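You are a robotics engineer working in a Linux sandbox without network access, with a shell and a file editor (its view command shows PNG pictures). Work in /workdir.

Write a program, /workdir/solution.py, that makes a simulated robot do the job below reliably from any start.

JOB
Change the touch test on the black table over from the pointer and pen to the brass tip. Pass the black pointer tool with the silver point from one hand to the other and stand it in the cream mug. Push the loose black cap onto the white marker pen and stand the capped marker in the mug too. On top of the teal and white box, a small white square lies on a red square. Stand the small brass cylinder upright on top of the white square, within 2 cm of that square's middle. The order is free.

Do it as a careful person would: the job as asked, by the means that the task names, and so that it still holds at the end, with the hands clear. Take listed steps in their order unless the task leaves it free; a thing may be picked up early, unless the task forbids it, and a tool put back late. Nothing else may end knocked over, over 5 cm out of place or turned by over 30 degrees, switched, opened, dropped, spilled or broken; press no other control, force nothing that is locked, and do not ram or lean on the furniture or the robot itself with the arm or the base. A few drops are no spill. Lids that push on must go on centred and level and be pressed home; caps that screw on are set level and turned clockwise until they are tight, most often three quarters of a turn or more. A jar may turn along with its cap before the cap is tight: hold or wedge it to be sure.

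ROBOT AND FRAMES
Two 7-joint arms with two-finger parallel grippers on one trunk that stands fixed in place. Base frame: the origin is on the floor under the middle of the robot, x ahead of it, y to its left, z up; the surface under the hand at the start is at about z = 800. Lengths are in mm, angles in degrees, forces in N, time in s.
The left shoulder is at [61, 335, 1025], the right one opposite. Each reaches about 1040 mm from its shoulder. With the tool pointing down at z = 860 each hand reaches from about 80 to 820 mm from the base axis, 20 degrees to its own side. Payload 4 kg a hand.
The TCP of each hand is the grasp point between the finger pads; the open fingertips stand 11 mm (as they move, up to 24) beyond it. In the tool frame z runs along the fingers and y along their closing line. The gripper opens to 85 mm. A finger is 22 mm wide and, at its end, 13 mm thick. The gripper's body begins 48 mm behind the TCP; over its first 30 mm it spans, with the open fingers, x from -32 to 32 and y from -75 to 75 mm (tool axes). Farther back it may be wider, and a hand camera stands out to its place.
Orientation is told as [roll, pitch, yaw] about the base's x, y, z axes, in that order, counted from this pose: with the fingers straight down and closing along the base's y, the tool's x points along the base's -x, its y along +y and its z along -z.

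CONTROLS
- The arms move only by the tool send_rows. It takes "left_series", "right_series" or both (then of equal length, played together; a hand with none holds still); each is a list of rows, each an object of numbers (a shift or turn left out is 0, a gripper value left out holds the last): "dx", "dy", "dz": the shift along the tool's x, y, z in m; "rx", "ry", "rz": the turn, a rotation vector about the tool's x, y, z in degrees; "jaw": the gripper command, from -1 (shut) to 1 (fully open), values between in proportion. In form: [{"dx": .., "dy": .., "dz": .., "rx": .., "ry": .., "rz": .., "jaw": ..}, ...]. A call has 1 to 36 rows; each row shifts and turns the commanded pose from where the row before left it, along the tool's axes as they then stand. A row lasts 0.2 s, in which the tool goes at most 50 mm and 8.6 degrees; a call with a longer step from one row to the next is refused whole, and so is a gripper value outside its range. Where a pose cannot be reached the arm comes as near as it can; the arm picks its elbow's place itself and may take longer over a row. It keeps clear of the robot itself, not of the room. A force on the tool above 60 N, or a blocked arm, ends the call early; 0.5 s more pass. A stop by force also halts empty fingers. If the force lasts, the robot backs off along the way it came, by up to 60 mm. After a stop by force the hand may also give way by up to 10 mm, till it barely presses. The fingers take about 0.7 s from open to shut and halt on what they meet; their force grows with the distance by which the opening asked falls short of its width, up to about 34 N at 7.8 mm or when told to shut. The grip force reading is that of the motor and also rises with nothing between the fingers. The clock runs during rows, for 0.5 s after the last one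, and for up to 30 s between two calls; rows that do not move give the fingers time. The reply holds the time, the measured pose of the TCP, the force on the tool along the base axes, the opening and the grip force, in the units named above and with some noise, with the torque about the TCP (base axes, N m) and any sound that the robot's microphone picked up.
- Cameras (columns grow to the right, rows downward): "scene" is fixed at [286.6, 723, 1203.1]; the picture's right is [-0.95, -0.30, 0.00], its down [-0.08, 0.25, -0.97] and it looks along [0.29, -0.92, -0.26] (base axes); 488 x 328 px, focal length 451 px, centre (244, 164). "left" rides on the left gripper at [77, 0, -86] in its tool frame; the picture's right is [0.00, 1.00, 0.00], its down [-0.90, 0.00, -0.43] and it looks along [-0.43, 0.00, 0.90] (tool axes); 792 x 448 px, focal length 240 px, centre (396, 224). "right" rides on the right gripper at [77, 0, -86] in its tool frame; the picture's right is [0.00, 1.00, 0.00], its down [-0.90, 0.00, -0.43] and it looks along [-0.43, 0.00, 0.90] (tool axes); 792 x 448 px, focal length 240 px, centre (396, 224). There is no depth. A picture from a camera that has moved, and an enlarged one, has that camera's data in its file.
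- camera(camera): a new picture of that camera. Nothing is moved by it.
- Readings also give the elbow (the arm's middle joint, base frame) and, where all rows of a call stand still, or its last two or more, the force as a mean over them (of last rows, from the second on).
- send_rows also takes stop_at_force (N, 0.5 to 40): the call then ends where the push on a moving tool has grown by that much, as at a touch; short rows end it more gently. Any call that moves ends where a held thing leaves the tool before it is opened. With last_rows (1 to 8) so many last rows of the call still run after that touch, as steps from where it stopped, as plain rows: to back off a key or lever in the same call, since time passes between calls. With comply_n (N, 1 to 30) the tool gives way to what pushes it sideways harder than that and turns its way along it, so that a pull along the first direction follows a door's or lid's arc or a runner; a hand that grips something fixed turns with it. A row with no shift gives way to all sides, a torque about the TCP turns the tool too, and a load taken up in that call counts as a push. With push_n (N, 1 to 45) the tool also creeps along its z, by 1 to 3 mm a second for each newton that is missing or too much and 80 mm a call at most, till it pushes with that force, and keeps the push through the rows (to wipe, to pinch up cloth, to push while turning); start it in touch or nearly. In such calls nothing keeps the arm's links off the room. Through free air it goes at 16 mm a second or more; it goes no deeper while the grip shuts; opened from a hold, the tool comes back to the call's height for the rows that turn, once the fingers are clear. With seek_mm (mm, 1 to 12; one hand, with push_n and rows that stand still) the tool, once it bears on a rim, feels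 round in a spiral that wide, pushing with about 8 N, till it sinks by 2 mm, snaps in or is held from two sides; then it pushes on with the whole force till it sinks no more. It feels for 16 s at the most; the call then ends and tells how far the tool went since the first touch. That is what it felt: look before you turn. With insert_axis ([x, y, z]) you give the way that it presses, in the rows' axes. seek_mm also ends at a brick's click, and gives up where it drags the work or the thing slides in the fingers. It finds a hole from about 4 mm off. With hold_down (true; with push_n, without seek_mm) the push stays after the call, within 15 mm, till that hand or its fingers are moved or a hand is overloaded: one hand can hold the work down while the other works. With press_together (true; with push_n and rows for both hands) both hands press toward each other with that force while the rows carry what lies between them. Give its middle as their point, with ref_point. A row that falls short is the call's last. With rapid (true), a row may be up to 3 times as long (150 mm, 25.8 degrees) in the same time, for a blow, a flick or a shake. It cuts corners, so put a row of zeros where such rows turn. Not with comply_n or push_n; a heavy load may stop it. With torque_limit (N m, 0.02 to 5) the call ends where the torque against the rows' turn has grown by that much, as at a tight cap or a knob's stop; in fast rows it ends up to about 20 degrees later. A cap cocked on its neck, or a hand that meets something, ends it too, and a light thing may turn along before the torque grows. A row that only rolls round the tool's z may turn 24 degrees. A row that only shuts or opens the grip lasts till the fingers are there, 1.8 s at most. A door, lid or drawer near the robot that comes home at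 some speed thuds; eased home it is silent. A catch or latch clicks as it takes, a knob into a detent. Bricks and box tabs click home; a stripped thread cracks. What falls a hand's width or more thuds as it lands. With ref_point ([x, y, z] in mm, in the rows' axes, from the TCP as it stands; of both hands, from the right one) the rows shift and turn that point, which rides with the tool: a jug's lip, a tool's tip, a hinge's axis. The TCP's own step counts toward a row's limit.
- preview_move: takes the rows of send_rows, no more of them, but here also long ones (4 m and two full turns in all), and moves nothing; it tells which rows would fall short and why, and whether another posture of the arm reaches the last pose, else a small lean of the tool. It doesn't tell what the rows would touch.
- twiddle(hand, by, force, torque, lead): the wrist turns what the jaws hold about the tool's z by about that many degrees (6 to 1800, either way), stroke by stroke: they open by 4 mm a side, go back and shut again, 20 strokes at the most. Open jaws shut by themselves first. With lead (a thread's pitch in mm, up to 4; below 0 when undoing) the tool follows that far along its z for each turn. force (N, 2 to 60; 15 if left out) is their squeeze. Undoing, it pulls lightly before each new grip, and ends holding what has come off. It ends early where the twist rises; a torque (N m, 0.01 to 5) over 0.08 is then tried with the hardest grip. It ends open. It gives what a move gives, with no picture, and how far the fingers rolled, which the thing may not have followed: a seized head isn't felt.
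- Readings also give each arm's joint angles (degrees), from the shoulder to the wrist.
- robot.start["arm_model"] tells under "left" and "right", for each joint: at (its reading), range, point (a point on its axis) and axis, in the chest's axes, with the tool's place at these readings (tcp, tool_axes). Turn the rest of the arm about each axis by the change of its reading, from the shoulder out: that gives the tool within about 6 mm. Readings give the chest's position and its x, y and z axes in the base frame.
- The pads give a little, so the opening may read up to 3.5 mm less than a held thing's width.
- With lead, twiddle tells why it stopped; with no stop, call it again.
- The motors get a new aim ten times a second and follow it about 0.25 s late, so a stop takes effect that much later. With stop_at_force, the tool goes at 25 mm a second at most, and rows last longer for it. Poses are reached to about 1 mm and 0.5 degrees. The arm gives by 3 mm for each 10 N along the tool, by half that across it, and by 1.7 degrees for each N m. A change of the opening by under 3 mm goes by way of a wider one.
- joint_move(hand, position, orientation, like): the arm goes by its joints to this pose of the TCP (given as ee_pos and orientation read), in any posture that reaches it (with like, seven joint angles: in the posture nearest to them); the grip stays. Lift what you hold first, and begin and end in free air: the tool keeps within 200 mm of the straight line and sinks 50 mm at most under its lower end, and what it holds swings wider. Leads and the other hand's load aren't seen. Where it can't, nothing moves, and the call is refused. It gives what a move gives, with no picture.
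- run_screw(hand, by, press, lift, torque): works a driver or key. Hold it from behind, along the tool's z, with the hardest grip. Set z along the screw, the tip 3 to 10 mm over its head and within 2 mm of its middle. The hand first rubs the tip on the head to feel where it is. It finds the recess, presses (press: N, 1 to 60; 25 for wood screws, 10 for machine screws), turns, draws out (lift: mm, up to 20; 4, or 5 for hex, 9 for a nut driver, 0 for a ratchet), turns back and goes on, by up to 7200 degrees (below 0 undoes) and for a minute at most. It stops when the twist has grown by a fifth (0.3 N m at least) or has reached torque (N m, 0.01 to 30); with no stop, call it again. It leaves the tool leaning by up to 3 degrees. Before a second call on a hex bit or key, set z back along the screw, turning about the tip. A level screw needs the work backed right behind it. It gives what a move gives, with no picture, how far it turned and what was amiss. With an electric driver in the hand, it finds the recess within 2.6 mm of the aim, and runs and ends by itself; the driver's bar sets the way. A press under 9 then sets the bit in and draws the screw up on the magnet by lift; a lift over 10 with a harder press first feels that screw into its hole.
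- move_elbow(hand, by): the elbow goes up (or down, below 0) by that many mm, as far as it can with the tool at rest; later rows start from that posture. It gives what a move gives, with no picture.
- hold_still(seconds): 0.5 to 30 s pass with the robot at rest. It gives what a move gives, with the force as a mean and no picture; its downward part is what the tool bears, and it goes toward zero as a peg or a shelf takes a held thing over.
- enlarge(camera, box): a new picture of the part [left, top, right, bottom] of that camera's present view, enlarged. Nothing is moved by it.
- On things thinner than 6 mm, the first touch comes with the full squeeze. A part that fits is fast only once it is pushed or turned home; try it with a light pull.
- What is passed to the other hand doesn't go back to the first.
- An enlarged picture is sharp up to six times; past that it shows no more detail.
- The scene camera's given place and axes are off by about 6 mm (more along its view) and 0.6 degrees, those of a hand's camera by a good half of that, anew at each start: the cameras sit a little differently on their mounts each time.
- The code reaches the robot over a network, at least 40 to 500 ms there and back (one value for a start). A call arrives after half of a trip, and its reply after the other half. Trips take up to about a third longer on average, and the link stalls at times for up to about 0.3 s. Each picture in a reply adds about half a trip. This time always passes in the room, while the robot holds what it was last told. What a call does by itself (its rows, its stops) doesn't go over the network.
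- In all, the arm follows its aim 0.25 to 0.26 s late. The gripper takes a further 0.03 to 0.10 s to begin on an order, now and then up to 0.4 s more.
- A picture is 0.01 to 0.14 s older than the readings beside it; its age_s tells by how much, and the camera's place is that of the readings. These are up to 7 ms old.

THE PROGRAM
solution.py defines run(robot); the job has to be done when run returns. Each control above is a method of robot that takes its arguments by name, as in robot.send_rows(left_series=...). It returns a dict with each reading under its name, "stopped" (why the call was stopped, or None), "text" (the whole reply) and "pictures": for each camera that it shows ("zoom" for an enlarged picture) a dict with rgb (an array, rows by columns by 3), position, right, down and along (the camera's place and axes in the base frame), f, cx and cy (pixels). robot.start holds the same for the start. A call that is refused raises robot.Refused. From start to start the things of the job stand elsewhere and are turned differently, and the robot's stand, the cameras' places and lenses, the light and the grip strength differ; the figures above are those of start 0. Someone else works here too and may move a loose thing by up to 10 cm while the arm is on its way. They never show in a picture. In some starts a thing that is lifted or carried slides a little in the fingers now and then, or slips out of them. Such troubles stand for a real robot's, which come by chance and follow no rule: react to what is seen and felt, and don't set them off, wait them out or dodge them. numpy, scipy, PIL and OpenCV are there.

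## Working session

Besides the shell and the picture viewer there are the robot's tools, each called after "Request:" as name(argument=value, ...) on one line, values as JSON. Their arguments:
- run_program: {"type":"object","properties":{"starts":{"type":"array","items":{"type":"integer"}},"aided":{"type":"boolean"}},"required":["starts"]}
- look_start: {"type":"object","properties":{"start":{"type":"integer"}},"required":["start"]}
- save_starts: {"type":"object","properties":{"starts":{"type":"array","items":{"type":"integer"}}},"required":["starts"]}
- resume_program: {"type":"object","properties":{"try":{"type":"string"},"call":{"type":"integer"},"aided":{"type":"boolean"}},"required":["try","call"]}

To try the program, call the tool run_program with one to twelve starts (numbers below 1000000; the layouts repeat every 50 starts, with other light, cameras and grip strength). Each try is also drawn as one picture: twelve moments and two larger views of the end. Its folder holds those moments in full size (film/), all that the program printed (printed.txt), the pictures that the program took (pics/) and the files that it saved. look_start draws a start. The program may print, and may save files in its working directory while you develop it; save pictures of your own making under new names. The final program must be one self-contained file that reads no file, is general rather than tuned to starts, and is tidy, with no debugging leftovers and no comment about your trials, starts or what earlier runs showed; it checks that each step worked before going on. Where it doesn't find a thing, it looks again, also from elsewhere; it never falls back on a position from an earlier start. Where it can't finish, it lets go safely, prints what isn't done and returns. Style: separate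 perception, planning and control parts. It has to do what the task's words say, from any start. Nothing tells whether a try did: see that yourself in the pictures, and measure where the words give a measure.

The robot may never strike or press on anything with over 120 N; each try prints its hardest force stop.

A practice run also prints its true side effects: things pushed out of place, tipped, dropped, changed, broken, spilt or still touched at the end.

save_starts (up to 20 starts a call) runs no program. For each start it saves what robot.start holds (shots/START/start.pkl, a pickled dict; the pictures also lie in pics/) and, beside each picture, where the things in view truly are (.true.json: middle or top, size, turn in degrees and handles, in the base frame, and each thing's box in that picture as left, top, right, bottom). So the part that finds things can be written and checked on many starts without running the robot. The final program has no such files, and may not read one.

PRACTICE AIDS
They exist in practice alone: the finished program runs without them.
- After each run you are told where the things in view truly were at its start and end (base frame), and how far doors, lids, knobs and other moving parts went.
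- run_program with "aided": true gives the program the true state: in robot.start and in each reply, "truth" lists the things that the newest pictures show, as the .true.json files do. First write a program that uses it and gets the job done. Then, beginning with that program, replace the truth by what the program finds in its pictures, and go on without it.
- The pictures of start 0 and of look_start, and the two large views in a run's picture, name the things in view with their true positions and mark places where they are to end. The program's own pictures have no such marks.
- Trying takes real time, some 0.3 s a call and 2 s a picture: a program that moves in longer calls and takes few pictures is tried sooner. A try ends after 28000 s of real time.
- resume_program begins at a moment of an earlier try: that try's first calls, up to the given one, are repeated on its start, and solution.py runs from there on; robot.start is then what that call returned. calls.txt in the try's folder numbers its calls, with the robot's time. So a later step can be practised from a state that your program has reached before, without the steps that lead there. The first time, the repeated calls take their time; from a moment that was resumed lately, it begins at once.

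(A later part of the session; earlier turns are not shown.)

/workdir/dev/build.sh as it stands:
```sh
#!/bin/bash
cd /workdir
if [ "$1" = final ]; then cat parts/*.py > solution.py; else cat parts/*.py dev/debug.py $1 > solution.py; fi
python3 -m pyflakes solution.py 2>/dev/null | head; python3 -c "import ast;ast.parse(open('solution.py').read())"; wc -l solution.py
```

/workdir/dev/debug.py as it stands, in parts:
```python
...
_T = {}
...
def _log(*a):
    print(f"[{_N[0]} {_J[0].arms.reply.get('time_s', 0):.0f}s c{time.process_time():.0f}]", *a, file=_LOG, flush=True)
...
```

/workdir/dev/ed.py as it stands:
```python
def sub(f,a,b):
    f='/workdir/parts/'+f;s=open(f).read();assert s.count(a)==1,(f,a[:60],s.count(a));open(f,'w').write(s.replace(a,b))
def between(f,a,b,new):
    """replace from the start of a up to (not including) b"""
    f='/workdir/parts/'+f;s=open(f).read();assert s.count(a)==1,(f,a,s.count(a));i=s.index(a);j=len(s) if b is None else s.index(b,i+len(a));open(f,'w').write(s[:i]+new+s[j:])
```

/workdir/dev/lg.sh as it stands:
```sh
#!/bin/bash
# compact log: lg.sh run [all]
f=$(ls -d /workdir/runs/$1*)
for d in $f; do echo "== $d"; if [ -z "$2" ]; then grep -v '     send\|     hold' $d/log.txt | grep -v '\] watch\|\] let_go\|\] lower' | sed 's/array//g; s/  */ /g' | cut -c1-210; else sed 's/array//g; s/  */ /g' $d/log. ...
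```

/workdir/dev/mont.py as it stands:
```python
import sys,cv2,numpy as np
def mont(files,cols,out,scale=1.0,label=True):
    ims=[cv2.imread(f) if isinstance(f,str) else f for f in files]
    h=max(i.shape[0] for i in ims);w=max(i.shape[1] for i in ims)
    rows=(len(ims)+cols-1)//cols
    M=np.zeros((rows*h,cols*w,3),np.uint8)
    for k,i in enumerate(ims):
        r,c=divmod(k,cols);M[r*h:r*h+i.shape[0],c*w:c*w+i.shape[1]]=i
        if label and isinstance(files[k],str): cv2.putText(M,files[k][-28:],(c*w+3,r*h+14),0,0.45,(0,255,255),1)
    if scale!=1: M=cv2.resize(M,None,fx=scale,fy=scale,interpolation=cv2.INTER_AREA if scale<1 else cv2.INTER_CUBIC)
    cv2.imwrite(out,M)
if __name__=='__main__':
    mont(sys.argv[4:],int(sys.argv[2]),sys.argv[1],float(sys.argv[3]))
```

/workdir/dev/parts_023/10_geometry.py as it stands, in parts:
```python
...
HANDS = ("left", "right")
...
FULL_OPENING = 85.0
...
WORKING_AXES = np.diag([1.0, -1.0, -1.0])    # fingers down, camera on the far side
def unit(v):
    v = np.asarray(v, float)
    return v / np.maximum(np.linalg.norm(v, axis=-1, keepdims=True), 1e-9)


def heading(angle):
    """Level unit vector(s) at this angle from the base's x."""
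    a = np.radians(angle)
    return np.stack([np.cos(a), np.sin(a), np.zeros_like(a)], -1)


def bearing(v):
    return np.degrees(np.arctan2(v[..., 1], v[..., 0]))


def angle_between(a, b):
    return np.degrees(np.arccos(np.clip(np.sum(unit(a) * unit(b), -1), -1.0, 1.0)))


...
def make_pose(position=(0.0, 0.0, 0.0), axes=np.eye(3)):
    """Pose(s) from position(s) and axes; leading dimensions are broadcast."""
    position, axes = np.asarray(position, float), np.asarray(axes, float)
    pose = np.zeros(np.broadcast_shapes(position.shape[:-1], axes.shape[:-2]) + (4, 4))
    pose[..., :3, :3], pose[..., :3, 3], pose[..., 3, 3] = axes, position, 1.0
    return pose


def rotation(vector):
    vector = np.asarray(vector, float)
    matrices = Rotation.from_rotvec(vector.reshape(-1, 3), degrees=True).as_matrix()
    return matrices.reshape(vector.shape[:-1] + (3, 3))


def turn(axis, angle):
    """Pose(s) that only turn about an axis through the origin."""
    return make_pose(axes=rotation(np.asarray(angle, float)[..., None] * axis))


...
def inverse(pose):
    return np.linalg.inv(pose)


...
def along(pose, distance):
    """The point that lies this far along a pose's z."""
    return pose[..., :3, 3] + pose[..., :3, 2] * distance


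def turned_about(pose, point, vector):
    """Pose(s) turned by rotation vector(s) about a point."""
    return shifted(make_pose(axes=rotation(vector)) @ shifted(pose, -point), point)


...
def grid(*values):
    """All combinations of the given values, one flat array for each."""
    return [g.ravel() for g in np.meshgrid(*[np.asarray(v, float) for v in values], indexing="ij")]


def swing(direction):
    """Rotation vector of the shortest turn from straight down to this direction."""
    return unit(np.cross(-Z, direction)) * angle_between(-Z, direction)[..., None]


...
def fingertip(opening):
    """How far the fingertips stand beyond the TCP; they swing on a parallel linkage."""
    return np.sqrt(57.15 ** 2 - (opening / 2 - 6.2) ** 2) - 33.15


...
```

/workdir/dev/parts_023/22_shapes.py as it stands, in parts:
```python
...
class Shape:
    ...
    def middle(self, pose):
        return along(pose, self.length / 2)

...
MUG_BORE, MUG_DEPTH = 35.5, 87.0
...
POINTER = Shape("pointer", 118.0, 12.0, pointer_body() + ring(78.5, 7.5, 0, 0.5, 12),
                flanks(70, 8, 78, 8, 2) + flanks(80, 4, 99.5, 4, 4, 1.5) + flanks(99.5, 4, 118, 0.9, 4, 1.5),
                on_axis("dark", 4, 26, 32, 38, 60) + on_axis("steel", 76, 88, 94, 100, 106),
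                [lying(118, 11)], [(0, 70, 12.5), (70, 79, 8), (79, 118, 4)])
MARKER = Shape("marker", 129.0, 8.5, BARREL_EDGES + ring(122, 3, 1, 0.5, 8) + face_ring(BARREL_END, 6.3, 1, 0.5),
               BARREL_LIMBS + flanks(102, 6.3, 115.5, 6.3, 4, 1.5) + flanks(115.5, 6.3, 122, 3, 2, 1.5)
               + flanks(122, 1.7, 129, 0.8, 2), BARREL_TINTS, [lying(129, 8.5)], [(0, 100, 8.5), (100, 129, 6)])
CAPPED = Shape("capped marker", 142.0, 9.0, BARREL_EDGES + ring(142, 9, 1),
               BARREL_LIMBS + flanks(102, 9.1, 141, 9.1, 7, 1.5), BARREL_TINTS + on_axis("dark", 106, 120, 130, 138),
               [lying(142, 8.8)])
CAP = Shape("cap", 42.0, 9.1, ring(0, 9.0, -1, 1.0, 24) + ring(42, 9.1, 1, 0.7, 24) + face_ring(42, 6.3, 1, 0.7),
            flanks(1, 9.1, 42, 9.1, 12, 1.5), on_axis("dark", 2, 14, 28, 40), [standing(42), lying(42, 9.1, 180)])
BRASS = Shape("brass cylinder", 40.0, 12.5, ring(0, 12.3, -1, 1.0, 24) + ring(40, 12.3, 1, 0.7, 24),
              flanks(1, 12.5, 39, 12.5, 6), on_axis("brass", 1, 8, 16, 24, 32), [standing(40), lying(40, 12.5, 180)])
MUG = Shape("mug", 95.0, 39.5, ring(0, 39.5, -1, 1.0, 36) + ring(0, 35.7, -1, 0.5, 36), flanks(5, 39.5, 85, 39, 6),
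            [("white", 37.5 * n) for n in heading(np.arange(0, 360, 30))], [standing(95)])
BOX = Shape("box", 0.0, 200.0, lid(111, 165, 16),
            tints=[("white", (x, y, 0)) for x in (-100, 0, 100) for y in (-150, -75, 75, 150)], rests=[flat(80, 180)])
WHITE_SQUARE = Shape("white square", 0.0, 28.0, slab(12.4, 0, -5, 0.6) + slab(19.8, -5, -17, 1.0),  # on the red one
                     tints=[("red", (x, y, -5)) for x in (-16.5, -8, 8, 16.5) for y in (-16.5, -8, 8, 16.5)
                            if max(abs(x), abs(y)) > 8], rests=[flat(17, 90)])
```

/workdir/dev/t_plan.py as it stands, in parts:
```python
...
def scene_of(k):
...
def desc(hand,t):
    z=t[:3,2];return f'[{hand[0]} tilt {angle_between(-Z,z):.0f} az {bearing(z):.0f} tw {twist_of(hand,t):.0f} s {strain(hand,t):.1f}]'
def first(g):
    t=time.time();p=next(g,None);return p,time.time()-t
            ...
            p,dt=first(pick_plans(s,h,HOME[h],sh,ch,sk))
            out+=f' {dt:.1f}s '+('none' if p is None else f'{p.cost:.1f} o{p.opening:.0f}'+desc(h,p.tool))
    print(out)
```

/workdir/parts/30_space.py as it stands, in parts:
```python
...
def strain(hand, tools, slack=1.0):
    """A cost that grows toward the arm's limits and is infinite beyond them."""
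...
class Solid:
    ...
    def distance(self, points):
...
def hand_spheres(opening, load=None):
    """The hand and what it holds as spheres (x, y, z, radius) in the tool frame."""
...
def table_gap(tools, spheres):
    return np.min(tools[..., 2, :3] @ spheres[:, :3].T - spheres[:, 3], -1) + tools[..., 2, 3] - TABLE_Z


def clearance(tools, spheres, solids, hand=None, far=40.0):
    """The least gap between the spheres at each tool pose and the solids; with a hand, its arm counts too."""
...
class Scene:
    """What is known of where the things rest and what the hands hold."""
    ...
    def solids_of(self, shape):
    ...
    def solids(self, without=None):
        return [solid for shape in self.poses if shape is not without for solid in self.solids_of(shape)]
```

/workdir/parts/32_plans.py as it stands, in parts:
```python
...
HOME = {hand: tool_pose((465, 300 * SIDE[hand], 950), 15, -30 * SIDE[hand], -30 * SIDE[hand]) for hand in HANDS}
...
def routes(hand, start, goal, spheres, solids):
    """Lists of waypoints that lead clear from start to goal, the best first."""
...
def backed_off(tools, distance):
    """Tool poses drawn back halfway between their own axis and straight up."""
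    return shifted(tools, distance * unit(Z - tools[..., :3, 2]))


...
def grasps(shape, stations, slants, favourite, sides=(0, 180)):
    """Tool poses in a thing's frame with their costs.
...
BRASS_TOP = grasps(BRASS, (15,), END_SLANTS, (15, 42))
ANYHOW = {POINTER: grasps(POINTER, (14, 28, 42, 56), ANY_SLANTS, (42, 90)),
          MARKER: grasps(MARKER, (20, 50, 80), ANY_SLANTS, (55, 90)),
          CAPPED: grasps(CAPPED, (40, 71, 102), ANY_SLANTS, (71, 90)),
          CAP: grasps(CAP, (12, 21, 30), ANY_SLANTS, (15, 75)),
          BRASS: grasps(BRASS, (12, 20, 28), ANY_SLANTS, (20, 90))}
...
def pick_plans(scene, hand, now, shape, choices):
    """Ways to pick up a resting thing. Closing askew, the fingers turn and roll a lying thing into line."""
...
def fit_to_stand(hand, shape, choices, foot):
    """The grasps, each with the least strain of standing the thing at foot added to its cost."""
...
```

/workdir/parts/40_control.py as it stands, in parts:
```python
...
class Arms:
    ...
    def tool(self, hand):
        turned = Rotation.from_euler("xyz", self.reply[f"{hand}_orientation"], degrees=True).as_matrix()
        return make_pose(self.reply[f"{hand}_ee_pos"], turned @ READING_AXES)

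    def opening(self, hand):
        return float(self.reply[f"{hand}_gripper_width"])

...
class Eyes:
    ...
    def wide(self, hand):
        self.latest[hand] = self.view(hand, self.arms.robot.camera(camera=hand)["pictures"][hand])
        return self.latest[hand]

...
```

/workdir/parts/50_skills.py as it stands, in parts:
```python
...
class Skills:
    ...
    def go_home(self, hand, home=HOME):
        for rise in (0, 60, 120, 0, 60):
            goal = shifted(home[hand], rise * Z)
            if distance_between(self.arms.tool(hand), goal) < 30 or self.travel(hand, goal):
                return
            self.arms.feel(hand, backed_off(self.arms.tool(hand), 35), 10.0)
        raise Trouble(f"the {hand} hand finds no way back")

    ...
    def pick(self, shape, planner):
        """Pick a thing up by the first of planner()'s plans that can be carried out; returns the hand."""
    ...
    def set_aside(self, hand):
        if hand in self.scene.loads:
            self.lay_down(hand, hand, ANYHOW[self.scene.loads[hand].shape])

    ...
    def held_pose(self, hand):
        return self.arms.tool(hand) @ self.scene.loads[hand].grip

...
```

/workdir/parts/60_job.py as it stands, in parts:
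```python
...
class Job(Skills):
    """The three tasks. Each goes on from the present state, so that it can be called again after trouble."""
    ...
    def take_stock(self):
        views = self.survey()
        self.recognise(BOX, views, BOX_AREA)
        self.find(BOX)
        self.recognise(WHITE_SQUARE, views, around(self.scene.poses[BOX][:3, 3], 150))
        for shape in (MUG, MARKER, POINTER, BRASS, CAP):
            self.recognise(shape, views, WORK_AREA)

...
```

View /workdir/runs/024_start25/film.png

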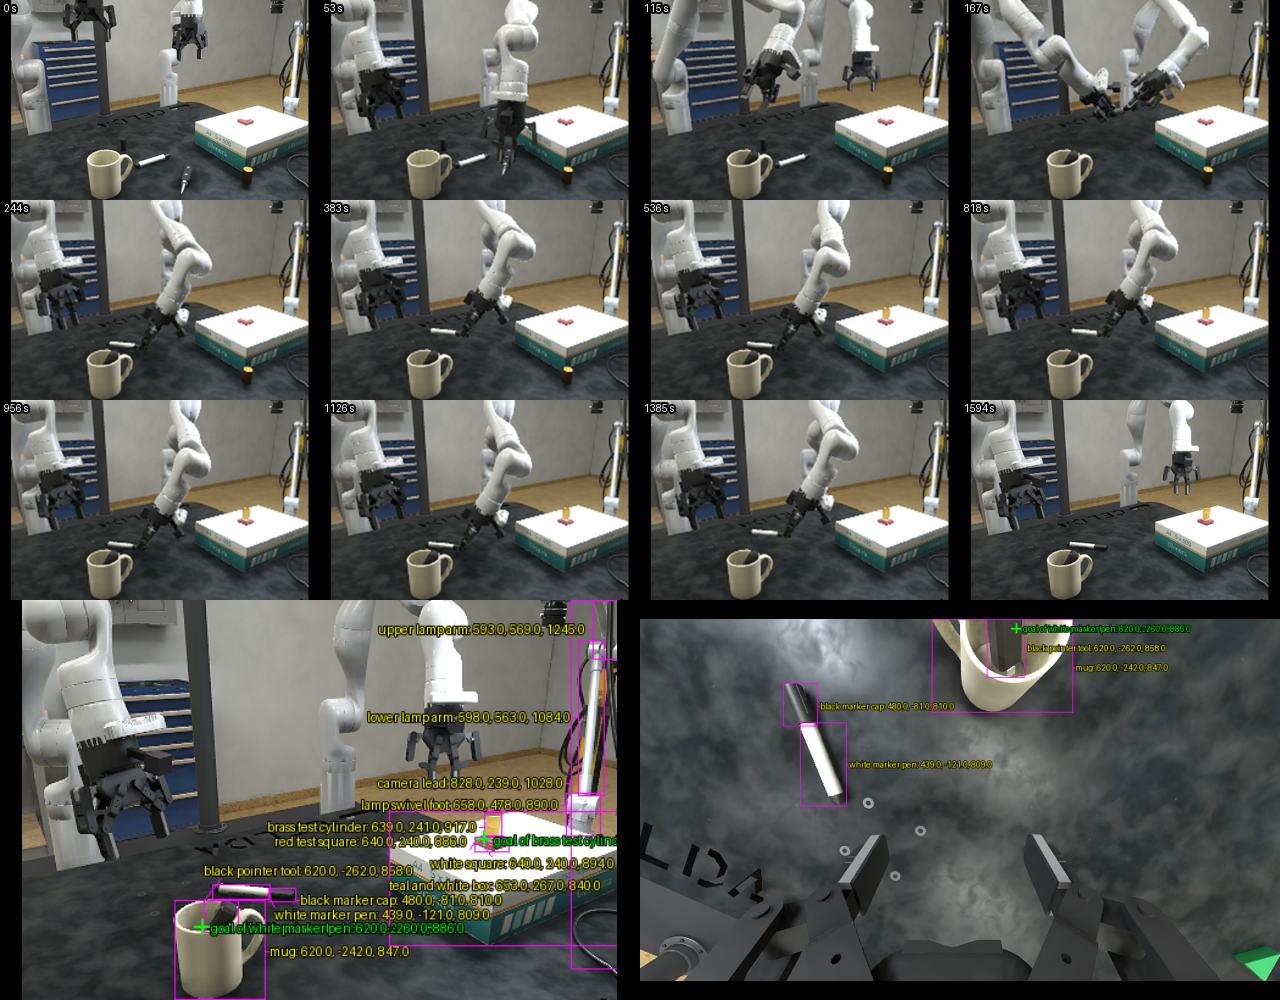

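```bash
cd /workdir/dev; cat lib.py | head -30; cat > t_27.py <<'EOF'
from t_plan import *
def inmug(s,shape,foot,top,front_down):
    d=unit(np.array(foot,float)-top); p=make_pose(np.array(foot)-shape.length*d,rotation(swing(d))@WORKING_AXES)
    s.poses[shape]=p if front_down else p@shape.reversal
s=scene_of(27)
def rep(s):
    for h in HANDS:
        for nm,ch in(('top',fit_to_stand(h,BRASS,BRASS_TOP,s.poses[WHITE_SQUARE][:3,3])),('any',ANYHOW[BRASS])):
            p,dt=first(pick_plans(s,h,HOME[h],BRASS,ch))
            print('  ',h,nm,'none' if p is None else f'{p.cost:.1f} o{p.opening:.0f}'+desc(h,p.tool), '' if p is None else len(routes(h,HOME[h],p.hover,hand_spheres(p.opening),s.solids())))
print('start',s.handle);rep(s)
del s.poses[POINTER],s.poses[MARKER],s.poses[CAP]
m=along(s.poses[MUG],MUG_DEPTH)
print('empty');rep(s)
inmug(s,POINTER,m+(-25,20,0),m+(30,-15,100),True);print('pointer');rep(s)
inmug(s,CAPPED,m+(-5,-18,0),m+(-9,-35,140),False);print('both');rep(s)
EOF
python3 t_27.py; cd ..; dev/lg.sh 024_start27 | sed -n '49,60p' | cut -c1-170
```

```text
import glob,pickle,time,sys
src=''.join(open(f).read() for f in sorted(glob.glob('/workdir/parts/*.py')))
exec(compile(src,'parts','exec'),globals())
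np.set_printoptions(precision=2,suppress=True,linewidth=200)
def load_survey(d):
    S,T=pickle.load(open(d+'/shots.pkl','rb'))
    V=[]
    for tag,h,c,(p,R) in S:
        other=[s for s in S if s[0]==tag and s[1]!=h][0]
        v=View(c,h,{h:(make_pose(p,R),85.),OTHER[h]:(make_pose(*other[3]),85.)});v.tag=tag;V.append(v)
    return V,T
NAMES={'pointer':'black pointer tool','marker':'white marker pen','cap':'black marker cap','brass cylinder':'brass test cylinder','mug':'mug','box':'teal and white box','red square':'red test square','white square':'white square'}
def true_xy(shape,T):
    t=T[NAMES[shape.name]];c=np.array(t['centre'],float)
    if shape is MUG:c=c-17.8*heading(t['yaw'])
    return c[:2],t['yaw']+(90 if shape is MARKER else 0)
def draw(view,shape,pose,im=None,col=(0,255,0),k=1):
    if im is None: im=cv2.resize(view.rgb[:,:,::-1],None,fx=k,fy=k)
    p,t,w=shape.outline(apply(inverse(pose[None]),[view.eye])[:,0])
    for q in view.project(apply(pose,p[0][w[0]>0])):
        if abs(q).max()<1e4: cv2.circle(im,tuple(np.round((q+.5)*k-.5).astype(int).tolist()),1,col,-1)
    return im
SH={s.name:s for s in (POINTER,MARKER,CAPPED,CAP,BRASS,MUG,BOX,WHITE_SQUARE)}
def mkview(d):
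    P=d['pose'];v=View(dict(rgb=cv2.imdecode(d['png'],1),f=d['f'],cx=d['cx'],cy=d['cy'],position=P[:3,3],right=P[:3,0],down=P[:3,1],along=P[:3,2]),d['hand'],d['hands']);return v
def dumps(run,kind=None):
    out=[]
    with open(f'/workdir/runs/{run}/dump.pkl','rb') as f:
        while True:
            try:d=pickle.load(f)
start 122.0
   left top 5.6 o40[l tilt 60 az -82 tw -82 s 0.8] 5
   left any 5.2 o40[l tilt 60 az -82 tw -82 s 0.8] 5
   right top none 
   right any none 
empty
   left top 5.6 o40[l tilt 60 az -82 tw -82 s 0.8] 5
   left any 5.2 o40[l tilt 60 az -82 tw -82 s 0.8] 5
   right top none 
   right any none 
pointer
   left top 5.6 o40[l tilt 60 az -82 tw -82 s 0.8] 5
   left any 5.2 o40[l tilt 60 az -82 tw -82 s 0.8] 5
   right top none 
   right any none 
both
   left top 5.6 o40[l tilt 60 az -82 tw -82 s 0.8] 5
   left any 5.2 o40[l tilt 60 az -82 tw -82 s 0.8] 5
   right top none 
   right any none 
[148 240s c63] set_brass 
[148 240s c63] pick brass cylinder
[148 240s c66] TROUBLE in pick no way was found to get there
[148 240s c66] set_brass 
[148 240s c66] pick brass cylinder
[148 240s c69] TROUBLE in pick no way was found to get there
[148 240s c69] set_brass 
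[148 240s c69] pick brass cylinder
[148 240s c73] TROUBLE in pick no way was found to get there
[152 258s c73] set_brass 
[152 258s c73] pick brass cylinder
[152 258s c76] TROUBLE in pick no way was found to get there
```

View /workdir/runs/024_start27/film.png

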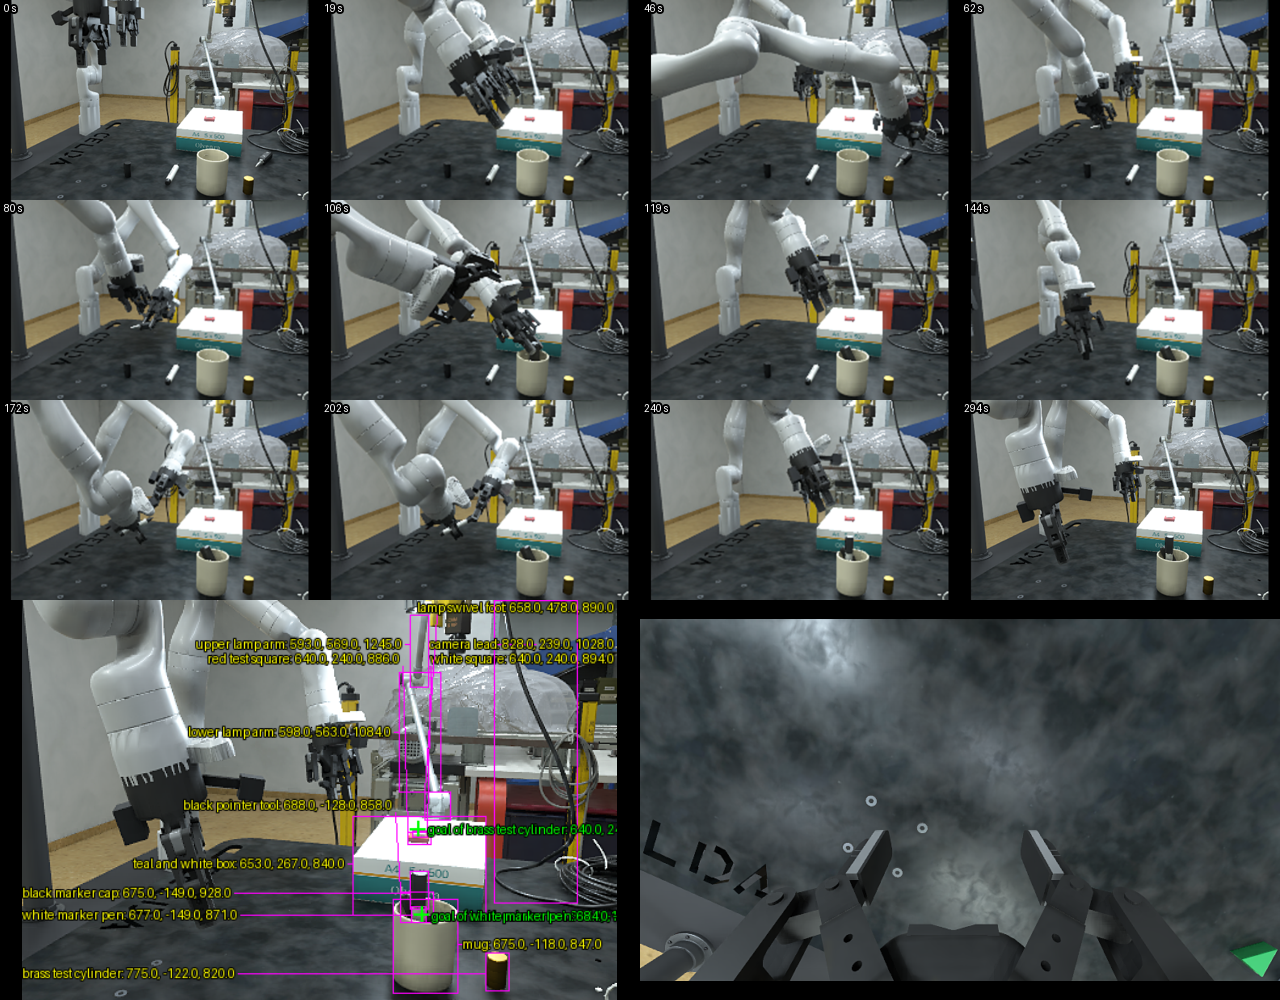

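```bash
cd /workdir/dev; cat t_cover.py; python3 - <<'EOF'
from t_plan import *
rows=[]
for k in range(30):
    try: s=scene_of(k)
    except Exception as e: print(k,'x',e); continue
    m=s.poses[MUG][:3,3];b=BRASS.middle(s.poses[BRASS]);p=POINTER.middle(s.poses[POINTER]);bx=s.poses[BOX][:3,3]
    def gap(sh):
        pts=np.array([along(s.poses[sh],z) for z in np.linspace(0,sh.length,9)])
        g={o.name[:3]:min(so.distance(pts).min()+so.margin for so in s.solids_of(o))-sh.radius for o in s.poses if o is not sh}
        o=min(g,key=g.get);return f'{o} {g[o]:.0f}'
    print(k,'mug',(m-bx)[:2].round(),'brass',(b-bx)[:2].round(),gap(BRASS),'| ptr',(p-bx)[:2].round(),gap(POINTER),'| mk',gap(MARKER),'| cap',gap(CAP))
EOF
```

```text
from t_plan import *
rng=np.random.default_rng(0)
for sh,where in ((POINTER,'mug'),(CAPPED,'mug'),(BRASS,'box'),(POINTER,'moved'),(MARKER,'moved'),(BRASS,'moved'),(CAP,'moved')):
    res=[];t0=time.time()
    while len(res)<24:
        s=scene_of(int(rng.integers(30)))
        if where=='mug':
            c=s.poses[MUG][:3,3]+heading(rng.uniform(0,360))*rng.uniform(50,140)
            if sh is CAPPED: s.poses.pop(MARKER);s.poses.pop(CAP);s.poses.pop(POINTER)
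            pose=make_pose((c[0],c[1],800))@turn(Z,rng.uniform(0,360))@sh.rests[-1].pose
        elif where=='box':
            c=s.poses[BOX][:3,3]+rng.uniform((-220,-270,0),(0,100,0))
            pose=make_pose((c[0],c[1],800))@turn(Z,rng.uniform(0,360))@sh.rests[-1].pose
        else:
            pose=shifted(s.poses[sh],heading(rng.uniform(0,360))*rng.uniform(40,100))
        pts=along(pose,np.linspace(0,sh.length,12)[:,None])
        if min(so.distance(pts).min()+so.margin for so in s.solids(sh))<sh.radius: continue
        s.poses[sh]=pose
        res.append([ (lambda p:p.cost if p else np.inf)(first(pick_plans(s,h,HOME[h],sh,ANYHOW[sh]))[0]) for h in HANDS])
    r=np.isfinite(res)
    print(sh.name,where,'any',r.any(1).mean().round(2),'left',r[:,0].mean().round(2),'right',r[:,1].mean().round(2),round(time.time()-t0),flush=True)
0 mug [ -11. -537.] brass [-147.  -87.] box 22 | ptr [  67. -491.] mug 28 | mk mug 91 | cap mar 104
1 mug [-108. -558.] brass [  77. -333.] box 129 | ptr [ 240. -187.] box 18 | mk mug 95 | cap mar 104
2 mug [  87. -298.] brass [-156.  -91.] box 31 | ptr [ 197. -229.] mug 38 | mk mug 80 | cap mar 104
3 mug [ -11. -472.] brass [-148. -341.] mar 46 | ptr [ 215. -302.] box 92 | mk mug 43 | cap bra 58
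4 mug [ -36. -499.] brass [  14. -221.] box 43 | ptr [ 187. -209.] box 46 | mk mug 46 | cap mar 104
5 mug [ -70. -522.] brass [ -14. -259.] mar 53 | ptr [-147. -362.] cap 24 | mk poi 39 | cap poi 24
6 mug [ -73. -534.] brass [ 157. -272.] poi 29 | ptr [  93. -323.] bra 30 | mk mug 31 | cap mar 104
7 mug [ -10. -391.] brass [-204.  -91.] box 79 | ptr [  88. -264.] mug 73 | mk mug 25 | cap mar 104
8 mug [ 107. -379.] brass [  54. -216.] box 38 | ptr [ 249. -258.] box 68 | mk cap 104 | cap mar 104
9 mug [  84. -432.] brass [-214. -269.] cap 107 | ptr [ 254. -244.] box 73 | mk cap 104 | cap mar 104
10 mug [  36. -494.] brass [-208. -233.] box 105 | ptr [ 212. -249.] box 79 | mk mug 94 | cap mar 104
11 mug [  19. -331.] brass [  68. -249.] mug 44 | ptr [-144. -317.] mar 24 | mk poi 24 | cap poi 60
12 mug [   9. -382.] brass [-220. -216.] poi 99 | ptr [ -50. -215.] box 28 | mk mug 44 | cap mar 104
13 mug [  91. -555.] brass [ 125. -354.] box 82 | ptr [ 216. -243.] box 61 | mk cap 104 | cap mar 104
14 mug [-102. -516.] brass [-156.  -75.] box 31 | ptr [ 149. -266.] box 41 | mk mug 52 | cap mar 104
15 mug [ -18. -570.] brass [  23. -379.] mar 84 | ptr [-179. -307.] cap 20 | mk poi 62 | cap poi 25
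16 mug [ -58. -560.] brass [-213. -309.] cap 67 | ptr [ -59. -251.] mar 24 | mk poi 15 | cap bra 67
17 mug [  53. -378.] brass [ -39. -358.] mar 21 | ptr [ 122. -234.] box 51 | mk bra 21 | cap mar 104
18 mug [ -10. -361.] brass [-187. -135.] box 61 | ptr [ 100. -366.] mug 38 | mk mug 23 | cap mar 104
19 mug [  63. -514.] brass [-284. -173.] box 158 | ptr [  44. -223.] box 39 | mk poi 77 | cap mar 104
20 mug [  65. -441.] brass [  21. -232.] box 54 | ptr [ 198. -273.] box 74 | mk bra 94 | cap mar 104
21 mug [-104. -527.] brass [-236. -238.] box 131 | ptr [ 184. -206.] box 38 | mk mug 64 | cap mar 104
22 mug [  60. -444.] brass [ 122. -241.] poi 30 | ptr [  22. -260.] bra 19 | mk poi 37 | cap mar 104
23 mug [  10. -432.] brass [-249. -364.] cap 34 | ptr [  37. -226.] box 21 | mk mug 47 | cap bra 34
24 mug [  68. -381.] brass [  30. -257.] mug 78 | ptr [ 256. -245.] box 72 | mk bra 92 | cap mar 104
25 mug [ -33. -527.] brass [ 140. -197.] box 31 | ptr [  55. -339.] mar 76 | mk mug 45 | cap mar 104
26 mug [  41. -415.] brass [-159. -179.] box 35 | ptr [ 259. -262.] box 110 | mk mug 77 | cap mar 104
27 mug [  31. -400.] brass [ 122. -389.] mug 39 | ptr [ 173. -198.] box 32 | mk mug 56 | cap mar 104
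28 mug [ 104. -496.] brass [-186. -286.] mar 89 | ptr [ 199. -283.] box 101 | mk bra 86 | cap bra 91
29 mug [  76. -442.] brass [-137. -393.] mar 34 | ptr [ -26. -274.] mar 26 | mk poi 26 | cap bra 46
```

```bash
cd /workdir/dev; cat > t_cover2.py <<'EOF'
from t_plan import *
def inmug(s,shape,foot,top,front_down):
    d=unit(np.array(foot,float)-top); p=make_pose(np.array(foot)-shape.length*d,rotation(swing(d))@WORKING_AXES)
    s.poses[shape]=p if front_down else p@shape.reversal
def gap_to(s,sh,pose):
    pts=along(pose,np.linspace(0,sh.length,12)[:,None])
    return min(so.distance(pts).min()+so.margin for so in s.solids(sh))-sh.radius
def layout(rng,sh,lo=16,hi=60,filled=False):
    while True:
        s=Scene();b=np.array([rng.choice([653,703]),rng.choice([217,267,317]),0.])
        s.poses[BOX]=make_pose(b+880*Z)@turn(Z,-1);s.poses[WHITE_SQUARE]=make_pose(b+(-13,-27,897))
        s.poses[MUG]=make_pose(b+rng.uniform((-110,-570,800),(110,-295,800)))@MUG.rests[0].pose;s.handle=rng.uniform(0,360)
        mk=make_pose(b+(-81,-353,800))@turn(Z,88)@MARKER.rests[0].pose
        if gap_to(s,MARKER,mk)<18: continue
        if sh is MARKER: pose=mk
        else:
            lo_,hi_={BRASS:((-285,-400,800),(165,-75,800)),POINTER:((-180,-495,800),(260,-185,800))}[sh]
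            pose=make_pose(b+rng.uniform(lo_,hi_))@turn(Z,rng.uniform(0,360))@sh.rests[0].pose
        g=gap_to(s,sh,pose)
        if g<lo: continue
        layout.n+=1
        if g>hi: continue
        s.poses[sh]=pose
        if filled:
            m=along(s.poses[MUG],MUG_DEPTH);a=rng.uniform(0,360)
            inmug(s,POINTER,m-30*heading(a),m+30*heading(a)+100*Z,True)
            if sh is BRASS: inmug(s,CAPPED,m+20*heading(a+90),m+35*heading(a+90)+140*Z,False)
        return s,g
if __name__=='__main__':
  for sh,filled,n in ((BRASS,False,50),(BRASS,True,50),(POINTER,False,50),(MARKER,True,20)):
    if sh.name[:3] not in sys.argv[1]: continue
    rng=np.random.default_rng(1);layout.n=0;res=[];t0=time.time()
    for k in range(n):
        s,g=layout(rng,sh,filled=filled)
        c=[(lambda p:p.cost if p else np.inf)(first(pick_plans(s,h,HOME[h],sh,ANYHOW[sh]))[0]) for h in HANDS]
        res.append(min(c))
        if not np.isfinite(min(c)):
            p=sh.middle(s.poses[sh]);print('   none',k,p[:2].round(),'yaw',round(bearing(s.poses[sh][:3,2])),'gap',round(g),'mug',(s.poses[MUG][:3,3]-p)[:2].round(),'h',round(s.handle),'box',(s.poses[BOX][:3,3]-p)[:2].round())
    res=np.array(res);print(sh.name,filled,'none',np.isinf(res).sum(),'>4',(res>4).sum(),'of',layout.n,round(time.time()-t0),flush=True)
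EOF
(python3 t_cover2.py bra > /tmp/a.txt &  python3 t_cover2.py poi,mar > /tmp/b.txt; wait); cat /tmp/a.txt /tmp/b.txt
```

```text
   none 5 [843.  81.] yaw 0 gap 19 mug [ -38. -244.] h 129 box [-140.  136.]
   none 13 [844. 128.] yaw 0 gap 20 mug [ -90. -313.] h 235 box [-141.  139.]
   none 15 [853. -54.] yaw 0 gap 36 mug [-49. -78.] h 95 box [-150.  271.]
   none 30 [738.  42.] yaw 0 gap 23 mug [-61. -43.] h 296 box [-85. 275.]
brass cylinder False none 4 >4 8 of 193 71
   none 6 [ 775. -151.] yaw 0 gap 19 mug [-94.  19.] h 326 box [-122.  368.]
   none 8 [844. 128.] yaw 0 gap 20 mug [ -90. -313.] h 235 box [-141.  139.]
   none 16 [865. 145.] yaw 0 gap 42 mug [ -75. -126.] h 169 box [-162.  172.]
   none 33 [850.  56.] yaw 0 gap 27 mug [ -75. -359.] h 299 box [-147.  161.]
   none 37 [786.   1.] yaw 0 gap 37 mug [ -24. -101.] h 21 box [-83. 216.]
   none 46 [811. 172.] yaw 0 gap 33 mug [-194. -354.] h 346 box [-158.  145.]
   none 48 [805.  37.] yaw 0 gap 33 mug [ -64. -117.] h 342 box [-152.  180.]
brass cylinder True none 7 >4 8 of 202 51
pointer False none 0 >4 4 of 87 47
marker True none 0 >4 0 of 72 20
```

```bash
cd /workdir/dev; cat > t_cover3.py <<'EOF'
from t_cover2 import *
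import lib
cases=[]
for filled,ks in ((False,(5,13,15,30)),(True,(6,8,16,33,37,46,48))):
    rng=np.random.default_rng(1);layout.n=0
    for k in range(50):
        s,g=layout(rng,BRASS,filled=filled)
        if k in ks: cases.append(s)
s=scene_of(27);del s.poses[POINTER],s.poses[MARKER],s.poses[CAP];cases.append(s)
def best(s,ch):
    ps=[first(pick_plans(s,h,HOME[h],BRASS,ch))[0] for h in HANDS];ps=[p for p in ps if p]
    if not ps: return 'none'.ljust(40)
    p=min(ps,key=lambda p:p.cost);return (f'{p.cost:.1f}'+desc(p.hand,p.tool)).ljust(40)
A=grasps(BRASS,(8,14,24),np.arange(0,181,10),(20,90))
for s in cases:
    e=copy.deepcopy(s);e.poses={k:v for k,v in s.poses.items() if k not in(POINTER,CAPPED)}
    print(BRASS.middle(s.poses[BRASS])[:2].round(),best(s,A),best(e,A),best(e,ANYHOW[BRASS]),flush=True)
EOF
python3 t_cover3.py
```

```text
[843.  81.] none                                     none                                     none                                    
[844. 128.] none                                     none                                     none                                    
[853. -54.] none                                     none                                     none                                    
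[738.  42.] none                                     none                                     none                                    
[ 775. -151.] none                                     none                                     none                                    
[844. 128.] none                                     none                                     none                                    
[865. 145.] none                                     none                                     none                                    
[850.  56.] none                                     none                                     none                                    
[786.   1.] none                                     none                                     none                                    
[811. 172.] none                                     none                                     none                                    
[805.  37.] 5.9[l tilt 20 az -17 tw -17 s 0.7]       5.9[l tilt 20 az -17 tw -17 s 0.7]       none                                    
[ 775. -122.] 5.3[l tilt 60 az -82 tw -82 s 0.9]       5.3[l tilt 60 az -82 tw -82 s 0.9]       5.2[l tilt 60 az -82 tw -82 s 0.8]      
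```

```bash
cd /workdir/dev; cat > t_cover4.py <<'EOF'
from t_cover2 import *
cases=[]
for filled,ks in ((False,(5,13,15,30)),(True,(6,16,33,37,46,48))):
    rng=np.random.default_rng(1);layout.n=0
    for k in range(50):
        s,g=layout(rng,BRASS,filled=filled)
        if k in ks: cases.append(s)
s=scene_of(27);del s.poses[POINTER],s.poses[MARKER],s.poses[CAP];cases.append(s)
def best(s,ch,skews=(0,),way=(0,20,45,70),slack=1.0,op=40):
    out=(-99,'')
    pose=s.poses[BRASS];fr=ch[0]
    t0=pose@fr
    tools=np.concatenate([turned_about(t0,along(t0,12),unit(np.cross(t0[:,:3,1],Z))*k) for k in skews])
    sp=hand_spheres(op)
    tools=tools[table_gap(tools,sp)>1.5]
    for h in HANDS:
        t=tools[np.isfinite(strain(h,tools,slack)+strain(h,backed_off(tools,way[-1]),slack))]
        if not len(t): continue
        g=np.concatenate([clearance(np.stack([backed_off(p,d) for d in way]),sp,s.solids(BRASS),h).min(0) for p in np.array_split(t,1+len(t)//300)])
        out=max(out,(g.max(),desc(h,t[g.argmax()])))
    return (f'{out[0]:.0f}'+out[1][:-7]).ljust(30)
def G(st,sl):
    f,c=grasps(BRASS,st,sl,(20,90));d=inverse(f)[:,2,3];return f[::1],c
station,slant,depth,side,roll=grid((8,),np.arange(0,91,10),(4,12),(0,180),np.arange(0,360,15))
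A=(turn(Z,roll)@make_pose(np.outer(station,Z))@turn(Y,slant)@turn(Z,side)@make_pose(np.outer(depth-fingertip(25),Z)),None)
for s in cases:
    e=copy.deepcopy(s);e.poses={k:v for k,v in s.poses.items() if k not in(POINTER,CAPPED)}
    print(BRASS.middle(s.poses[BRASS])[:2].round(),best(e,A),best(e,A,way=(0,)),best(e,A,(-20,-10,0,10,20),op=48),best(e,A,slack=1.07),flush=True)
EOF
python3 t_cover4.py
```

```text
[843.  81.] -16[l tilt 20 az -19 tw -19    -15[l tilt 20 az -19 tw -19    -15[l tilt 20 az -19 tw -19    -12[l tilt 20 az -4 tw -4     
[844. 128.] -12[l tilt 20 az -8 tw -8      -12[l tilt 20 az -8 tw -8      -12[l tilt 20 az -8 tw -8      -12[l tilt 20 az -8 tw -8     
[853. -54.] -15[l tilt 40 az -57 tw -57    -15[l tilt 40 az -57 tw -57    -3[l tilt 44 az -65 tw -94     -15[l tilt 40 az -57 tw -57   
[738.  42.] -6[l tilt 20 az -82 tw -82     3[l tilt 30 az -97 tw -97      19[l tilt 22 az -79 tw -144    -6[l tilt 20 az -82 tw -82    
[ 775. -151.] -3[r tilt 10 az 14 tw 14       -3[r tilt 10 az 14 tw 14       -2[r tilt 14 az 74 tw 28       -3[r tilt 10 az 14 tw 14      
[865. 145.] -7[l tilt 30 az -18 tw -18     -7[l tilt 30 az -18 tw -18     3[l tilt 28 az 26 tw -21       4[l tilt 20 az -18 tw -18     
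[850.  56.] -12[l tilt 30 az -11 tw -11    -12[l tilt 30 az -11 tw -11    -4[r tilt 71 az 72 tw 93       -12[l tilt 30 az -11 tw -11   
[786.   1.] -5[r tilt 20 az 47 tw 47       -2[r tilt 20 az 62 tw 62       13[r tilt 20 az 2 tw -88       -2[r tilt 20 az 62 tw 62      
[811. 172.] -4[l tilt 20 az 7 tw 7         -2[l tilt 20 az -8 tw -8       0[l tilt 22 az 33 tw 5         -4[l tilt 20 az 7 tw 7        
[805.  37.] -1[l tilt 20 az -17 tw -17     1[l tilt 20 az -32 tw -32      4[r tilt 22 az 30 tw -34       -1[l tilt 20 az -17 tw -17    
[ 775. -122.] 5[r tilt 10 az 8 tw 8          5[r tilt 10 az 8 tw 8          7[r tilt 22 az 71 tw 6         5[r tilt 10 az 8 tw 8         
```

```bash
cd /workdir/dev; cat > e1.py <<'EOF'
from ed import *
between('32_plans.py','''    """Ways to pick up a resting thing.''','''    hovers = backed_off(tools, 70)''','''    """Ways to pick up a resting thing. Closing askew, the fingers turn, roll or tip it into line."""
    pose, width = scene.poses[shape], 2 * shape.radius
    frames, costs = choices
    lies = abs(pose[2, 2]) < 0.5
    usable = np.flatnonzero(table_gap(pose @ frames, hand_spheres(width)) > 1.5)
    index, skew, roll, spare = grid(usable, np.arange(-48, 49, 12) if lies else (-20, -10, 0, 10, 20),
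                                    (-16, -8, 0, 8, 16) if lies and shape is POINTER else (0,), (6, 12))
    frames, costs = frames[index.astype(int)], costs[index.astype(int)]
    openings = 2 * (shape.radius + spare + 11 * np.abs(np.sin(np.radians(skew)))) / np.cos(np.radians(skew))
    openings = np.minimum(4 * np.ceil(openings / 4), FULL_OPENING)
    aligned = pose @ frames
    pivots = Z if lies else np.cross(aligned[:, :3, 1], Z)
    tools = turned_about(pose @ turn(Z, roll) @ frames, along(aligned, fingertip(width) - 8), skew[:, None] * pivots)
''')
EOF
python3 e1.py; cat > s_lean.py <<'EOF'

def _do(self):
    self.take_stock()
    for want, ch in ((20, grasps(BRASS, (8,), (10,), (8, 10))), (20, grasps(BRASS, (20,), (20,), (20, 20))), (10, grasps(BRASS, (12,), (40,), (12, 40))), (20, grasps(BRASS, (12,), (50,), (12, 40)))):
      try:
        def plans():
            for p in pick_plans(self.scene, 'left', self.arms.tool('left'), BRASS, ch):
                if abs(abs(np.degrees(np.arcsin(p.tool[2, 1]))) - want) < 3: yield p
        hand = self.pick(BRASS, plans)
        self.eyes.wide(hand); t = _T['brass test cylinder']
        _log('LEAN', want, self.arms.opening(hand), t['centre'], t['tilt'], BRASS.middle(self.held_pose(hand)), angle_between(-Z, self.held_pose(hand)[:3, 2]))
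        self.set_aside(hand)
      except Trouble as e: _log('T', e)
    self.go_home('left'); self.go_home('right')
Job.do = _do
EOF
cd ..; dev/build.sh dev/s_lean.py
```

```text
2344 solution.py
```

Request:
run_program(starts=[19], aided=true)

```text
start 19: the program ran to its end; ended at 165 s after 83 calls; force stops 0; side effects: brass pin tipped; picture: runs/025_start19/film.png
truly, at the start (base frame, mm): black pointer tool middle [697.0, -6.0, 811.0], turned -175.0 degrees; mug middle [732.0, -305.0, 847.0], turned -28.0 degrees; white marker pen middle [572.0, -136.0, 808.0], turned -2.0 degrees; brass test cylinder middle [369.0, 44.0, 820.0], turned 5.0 degrees; white square middle [640.0, 190.0, 894.0], turned 0.0 degrees; red test square middle [640.0, 190.0, 886.0], turned 0.0 degrees; teal and white box middle [653.0, 217.0, 840.0], turned -1.0 degrees; black marker cap middle [449.0, -180.0, 821.0], turned 0.0 degrees; lamp head middle [648.0, 285.0, 1375.0], turned to 0.0 degrees (shut -25.0, open 25.0); camera lead middle [828.0, 189.0, 1028.0]; lower lamp arm middle [598.0, 513.0, 1084.0], turned to 0.0 degrees (shut -20.0, open 20.0); lamp swivel foot middle [658.0, 428.0, 890.0], turned to 0.0 degrees (shut -60.0, open 60.0)
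truly, at the end (base frame, mm): black pointer tool middle [697.0, -6.0, 811.0], turned -175.0 degrees; mug middle [732.0, -305.0, 847.0], turned -28.0 degrees; white marker pen middle [572.0, -136.0, 808.0], turned -2.0 degrees; brass test cylinder middle [438.0, 119.0, 813.0], turned 0.0 degrees; white square middle [640.0, 190.0, 894.0], turned 0.0 degrees; black marker cap middle [449.0, -180.0, 821.0], turned 0.0 degrees; red test square middle [640.0, 190.0, 886.0], turned 0.0 degrees; teal and white box middle [653.0, 217.0, 840.0], turned -1.0 degrees; lamp swivel foot middle [658.0, 428.0, 890.0], turned to 0.0 degrees (shut -60.0, open 60.0); lower lamp arm middle [598.0, 513.0, 1084.0], turned to 0.0 degrees (shut -20.0, open 20.0); camera lead middle [828.0, 189.0, 1028.0]
truly, parts that move: lamp head turns from -25 (shut) to 25 (open) degrees: 0 at the start, 0 to 0 on the way, 0 at the end; lower lamp arm turns from -20 (shut) to 20 (open) degrees: 0 at the start, 0 to 0 on the way, 0 at the end; lamp swivel foot turns from -60 (shut) to 60 (open) degrees: 0 at the start, 0 to 0 on the way, 0 at the end
placed 0 calls 83 cpu 59
```

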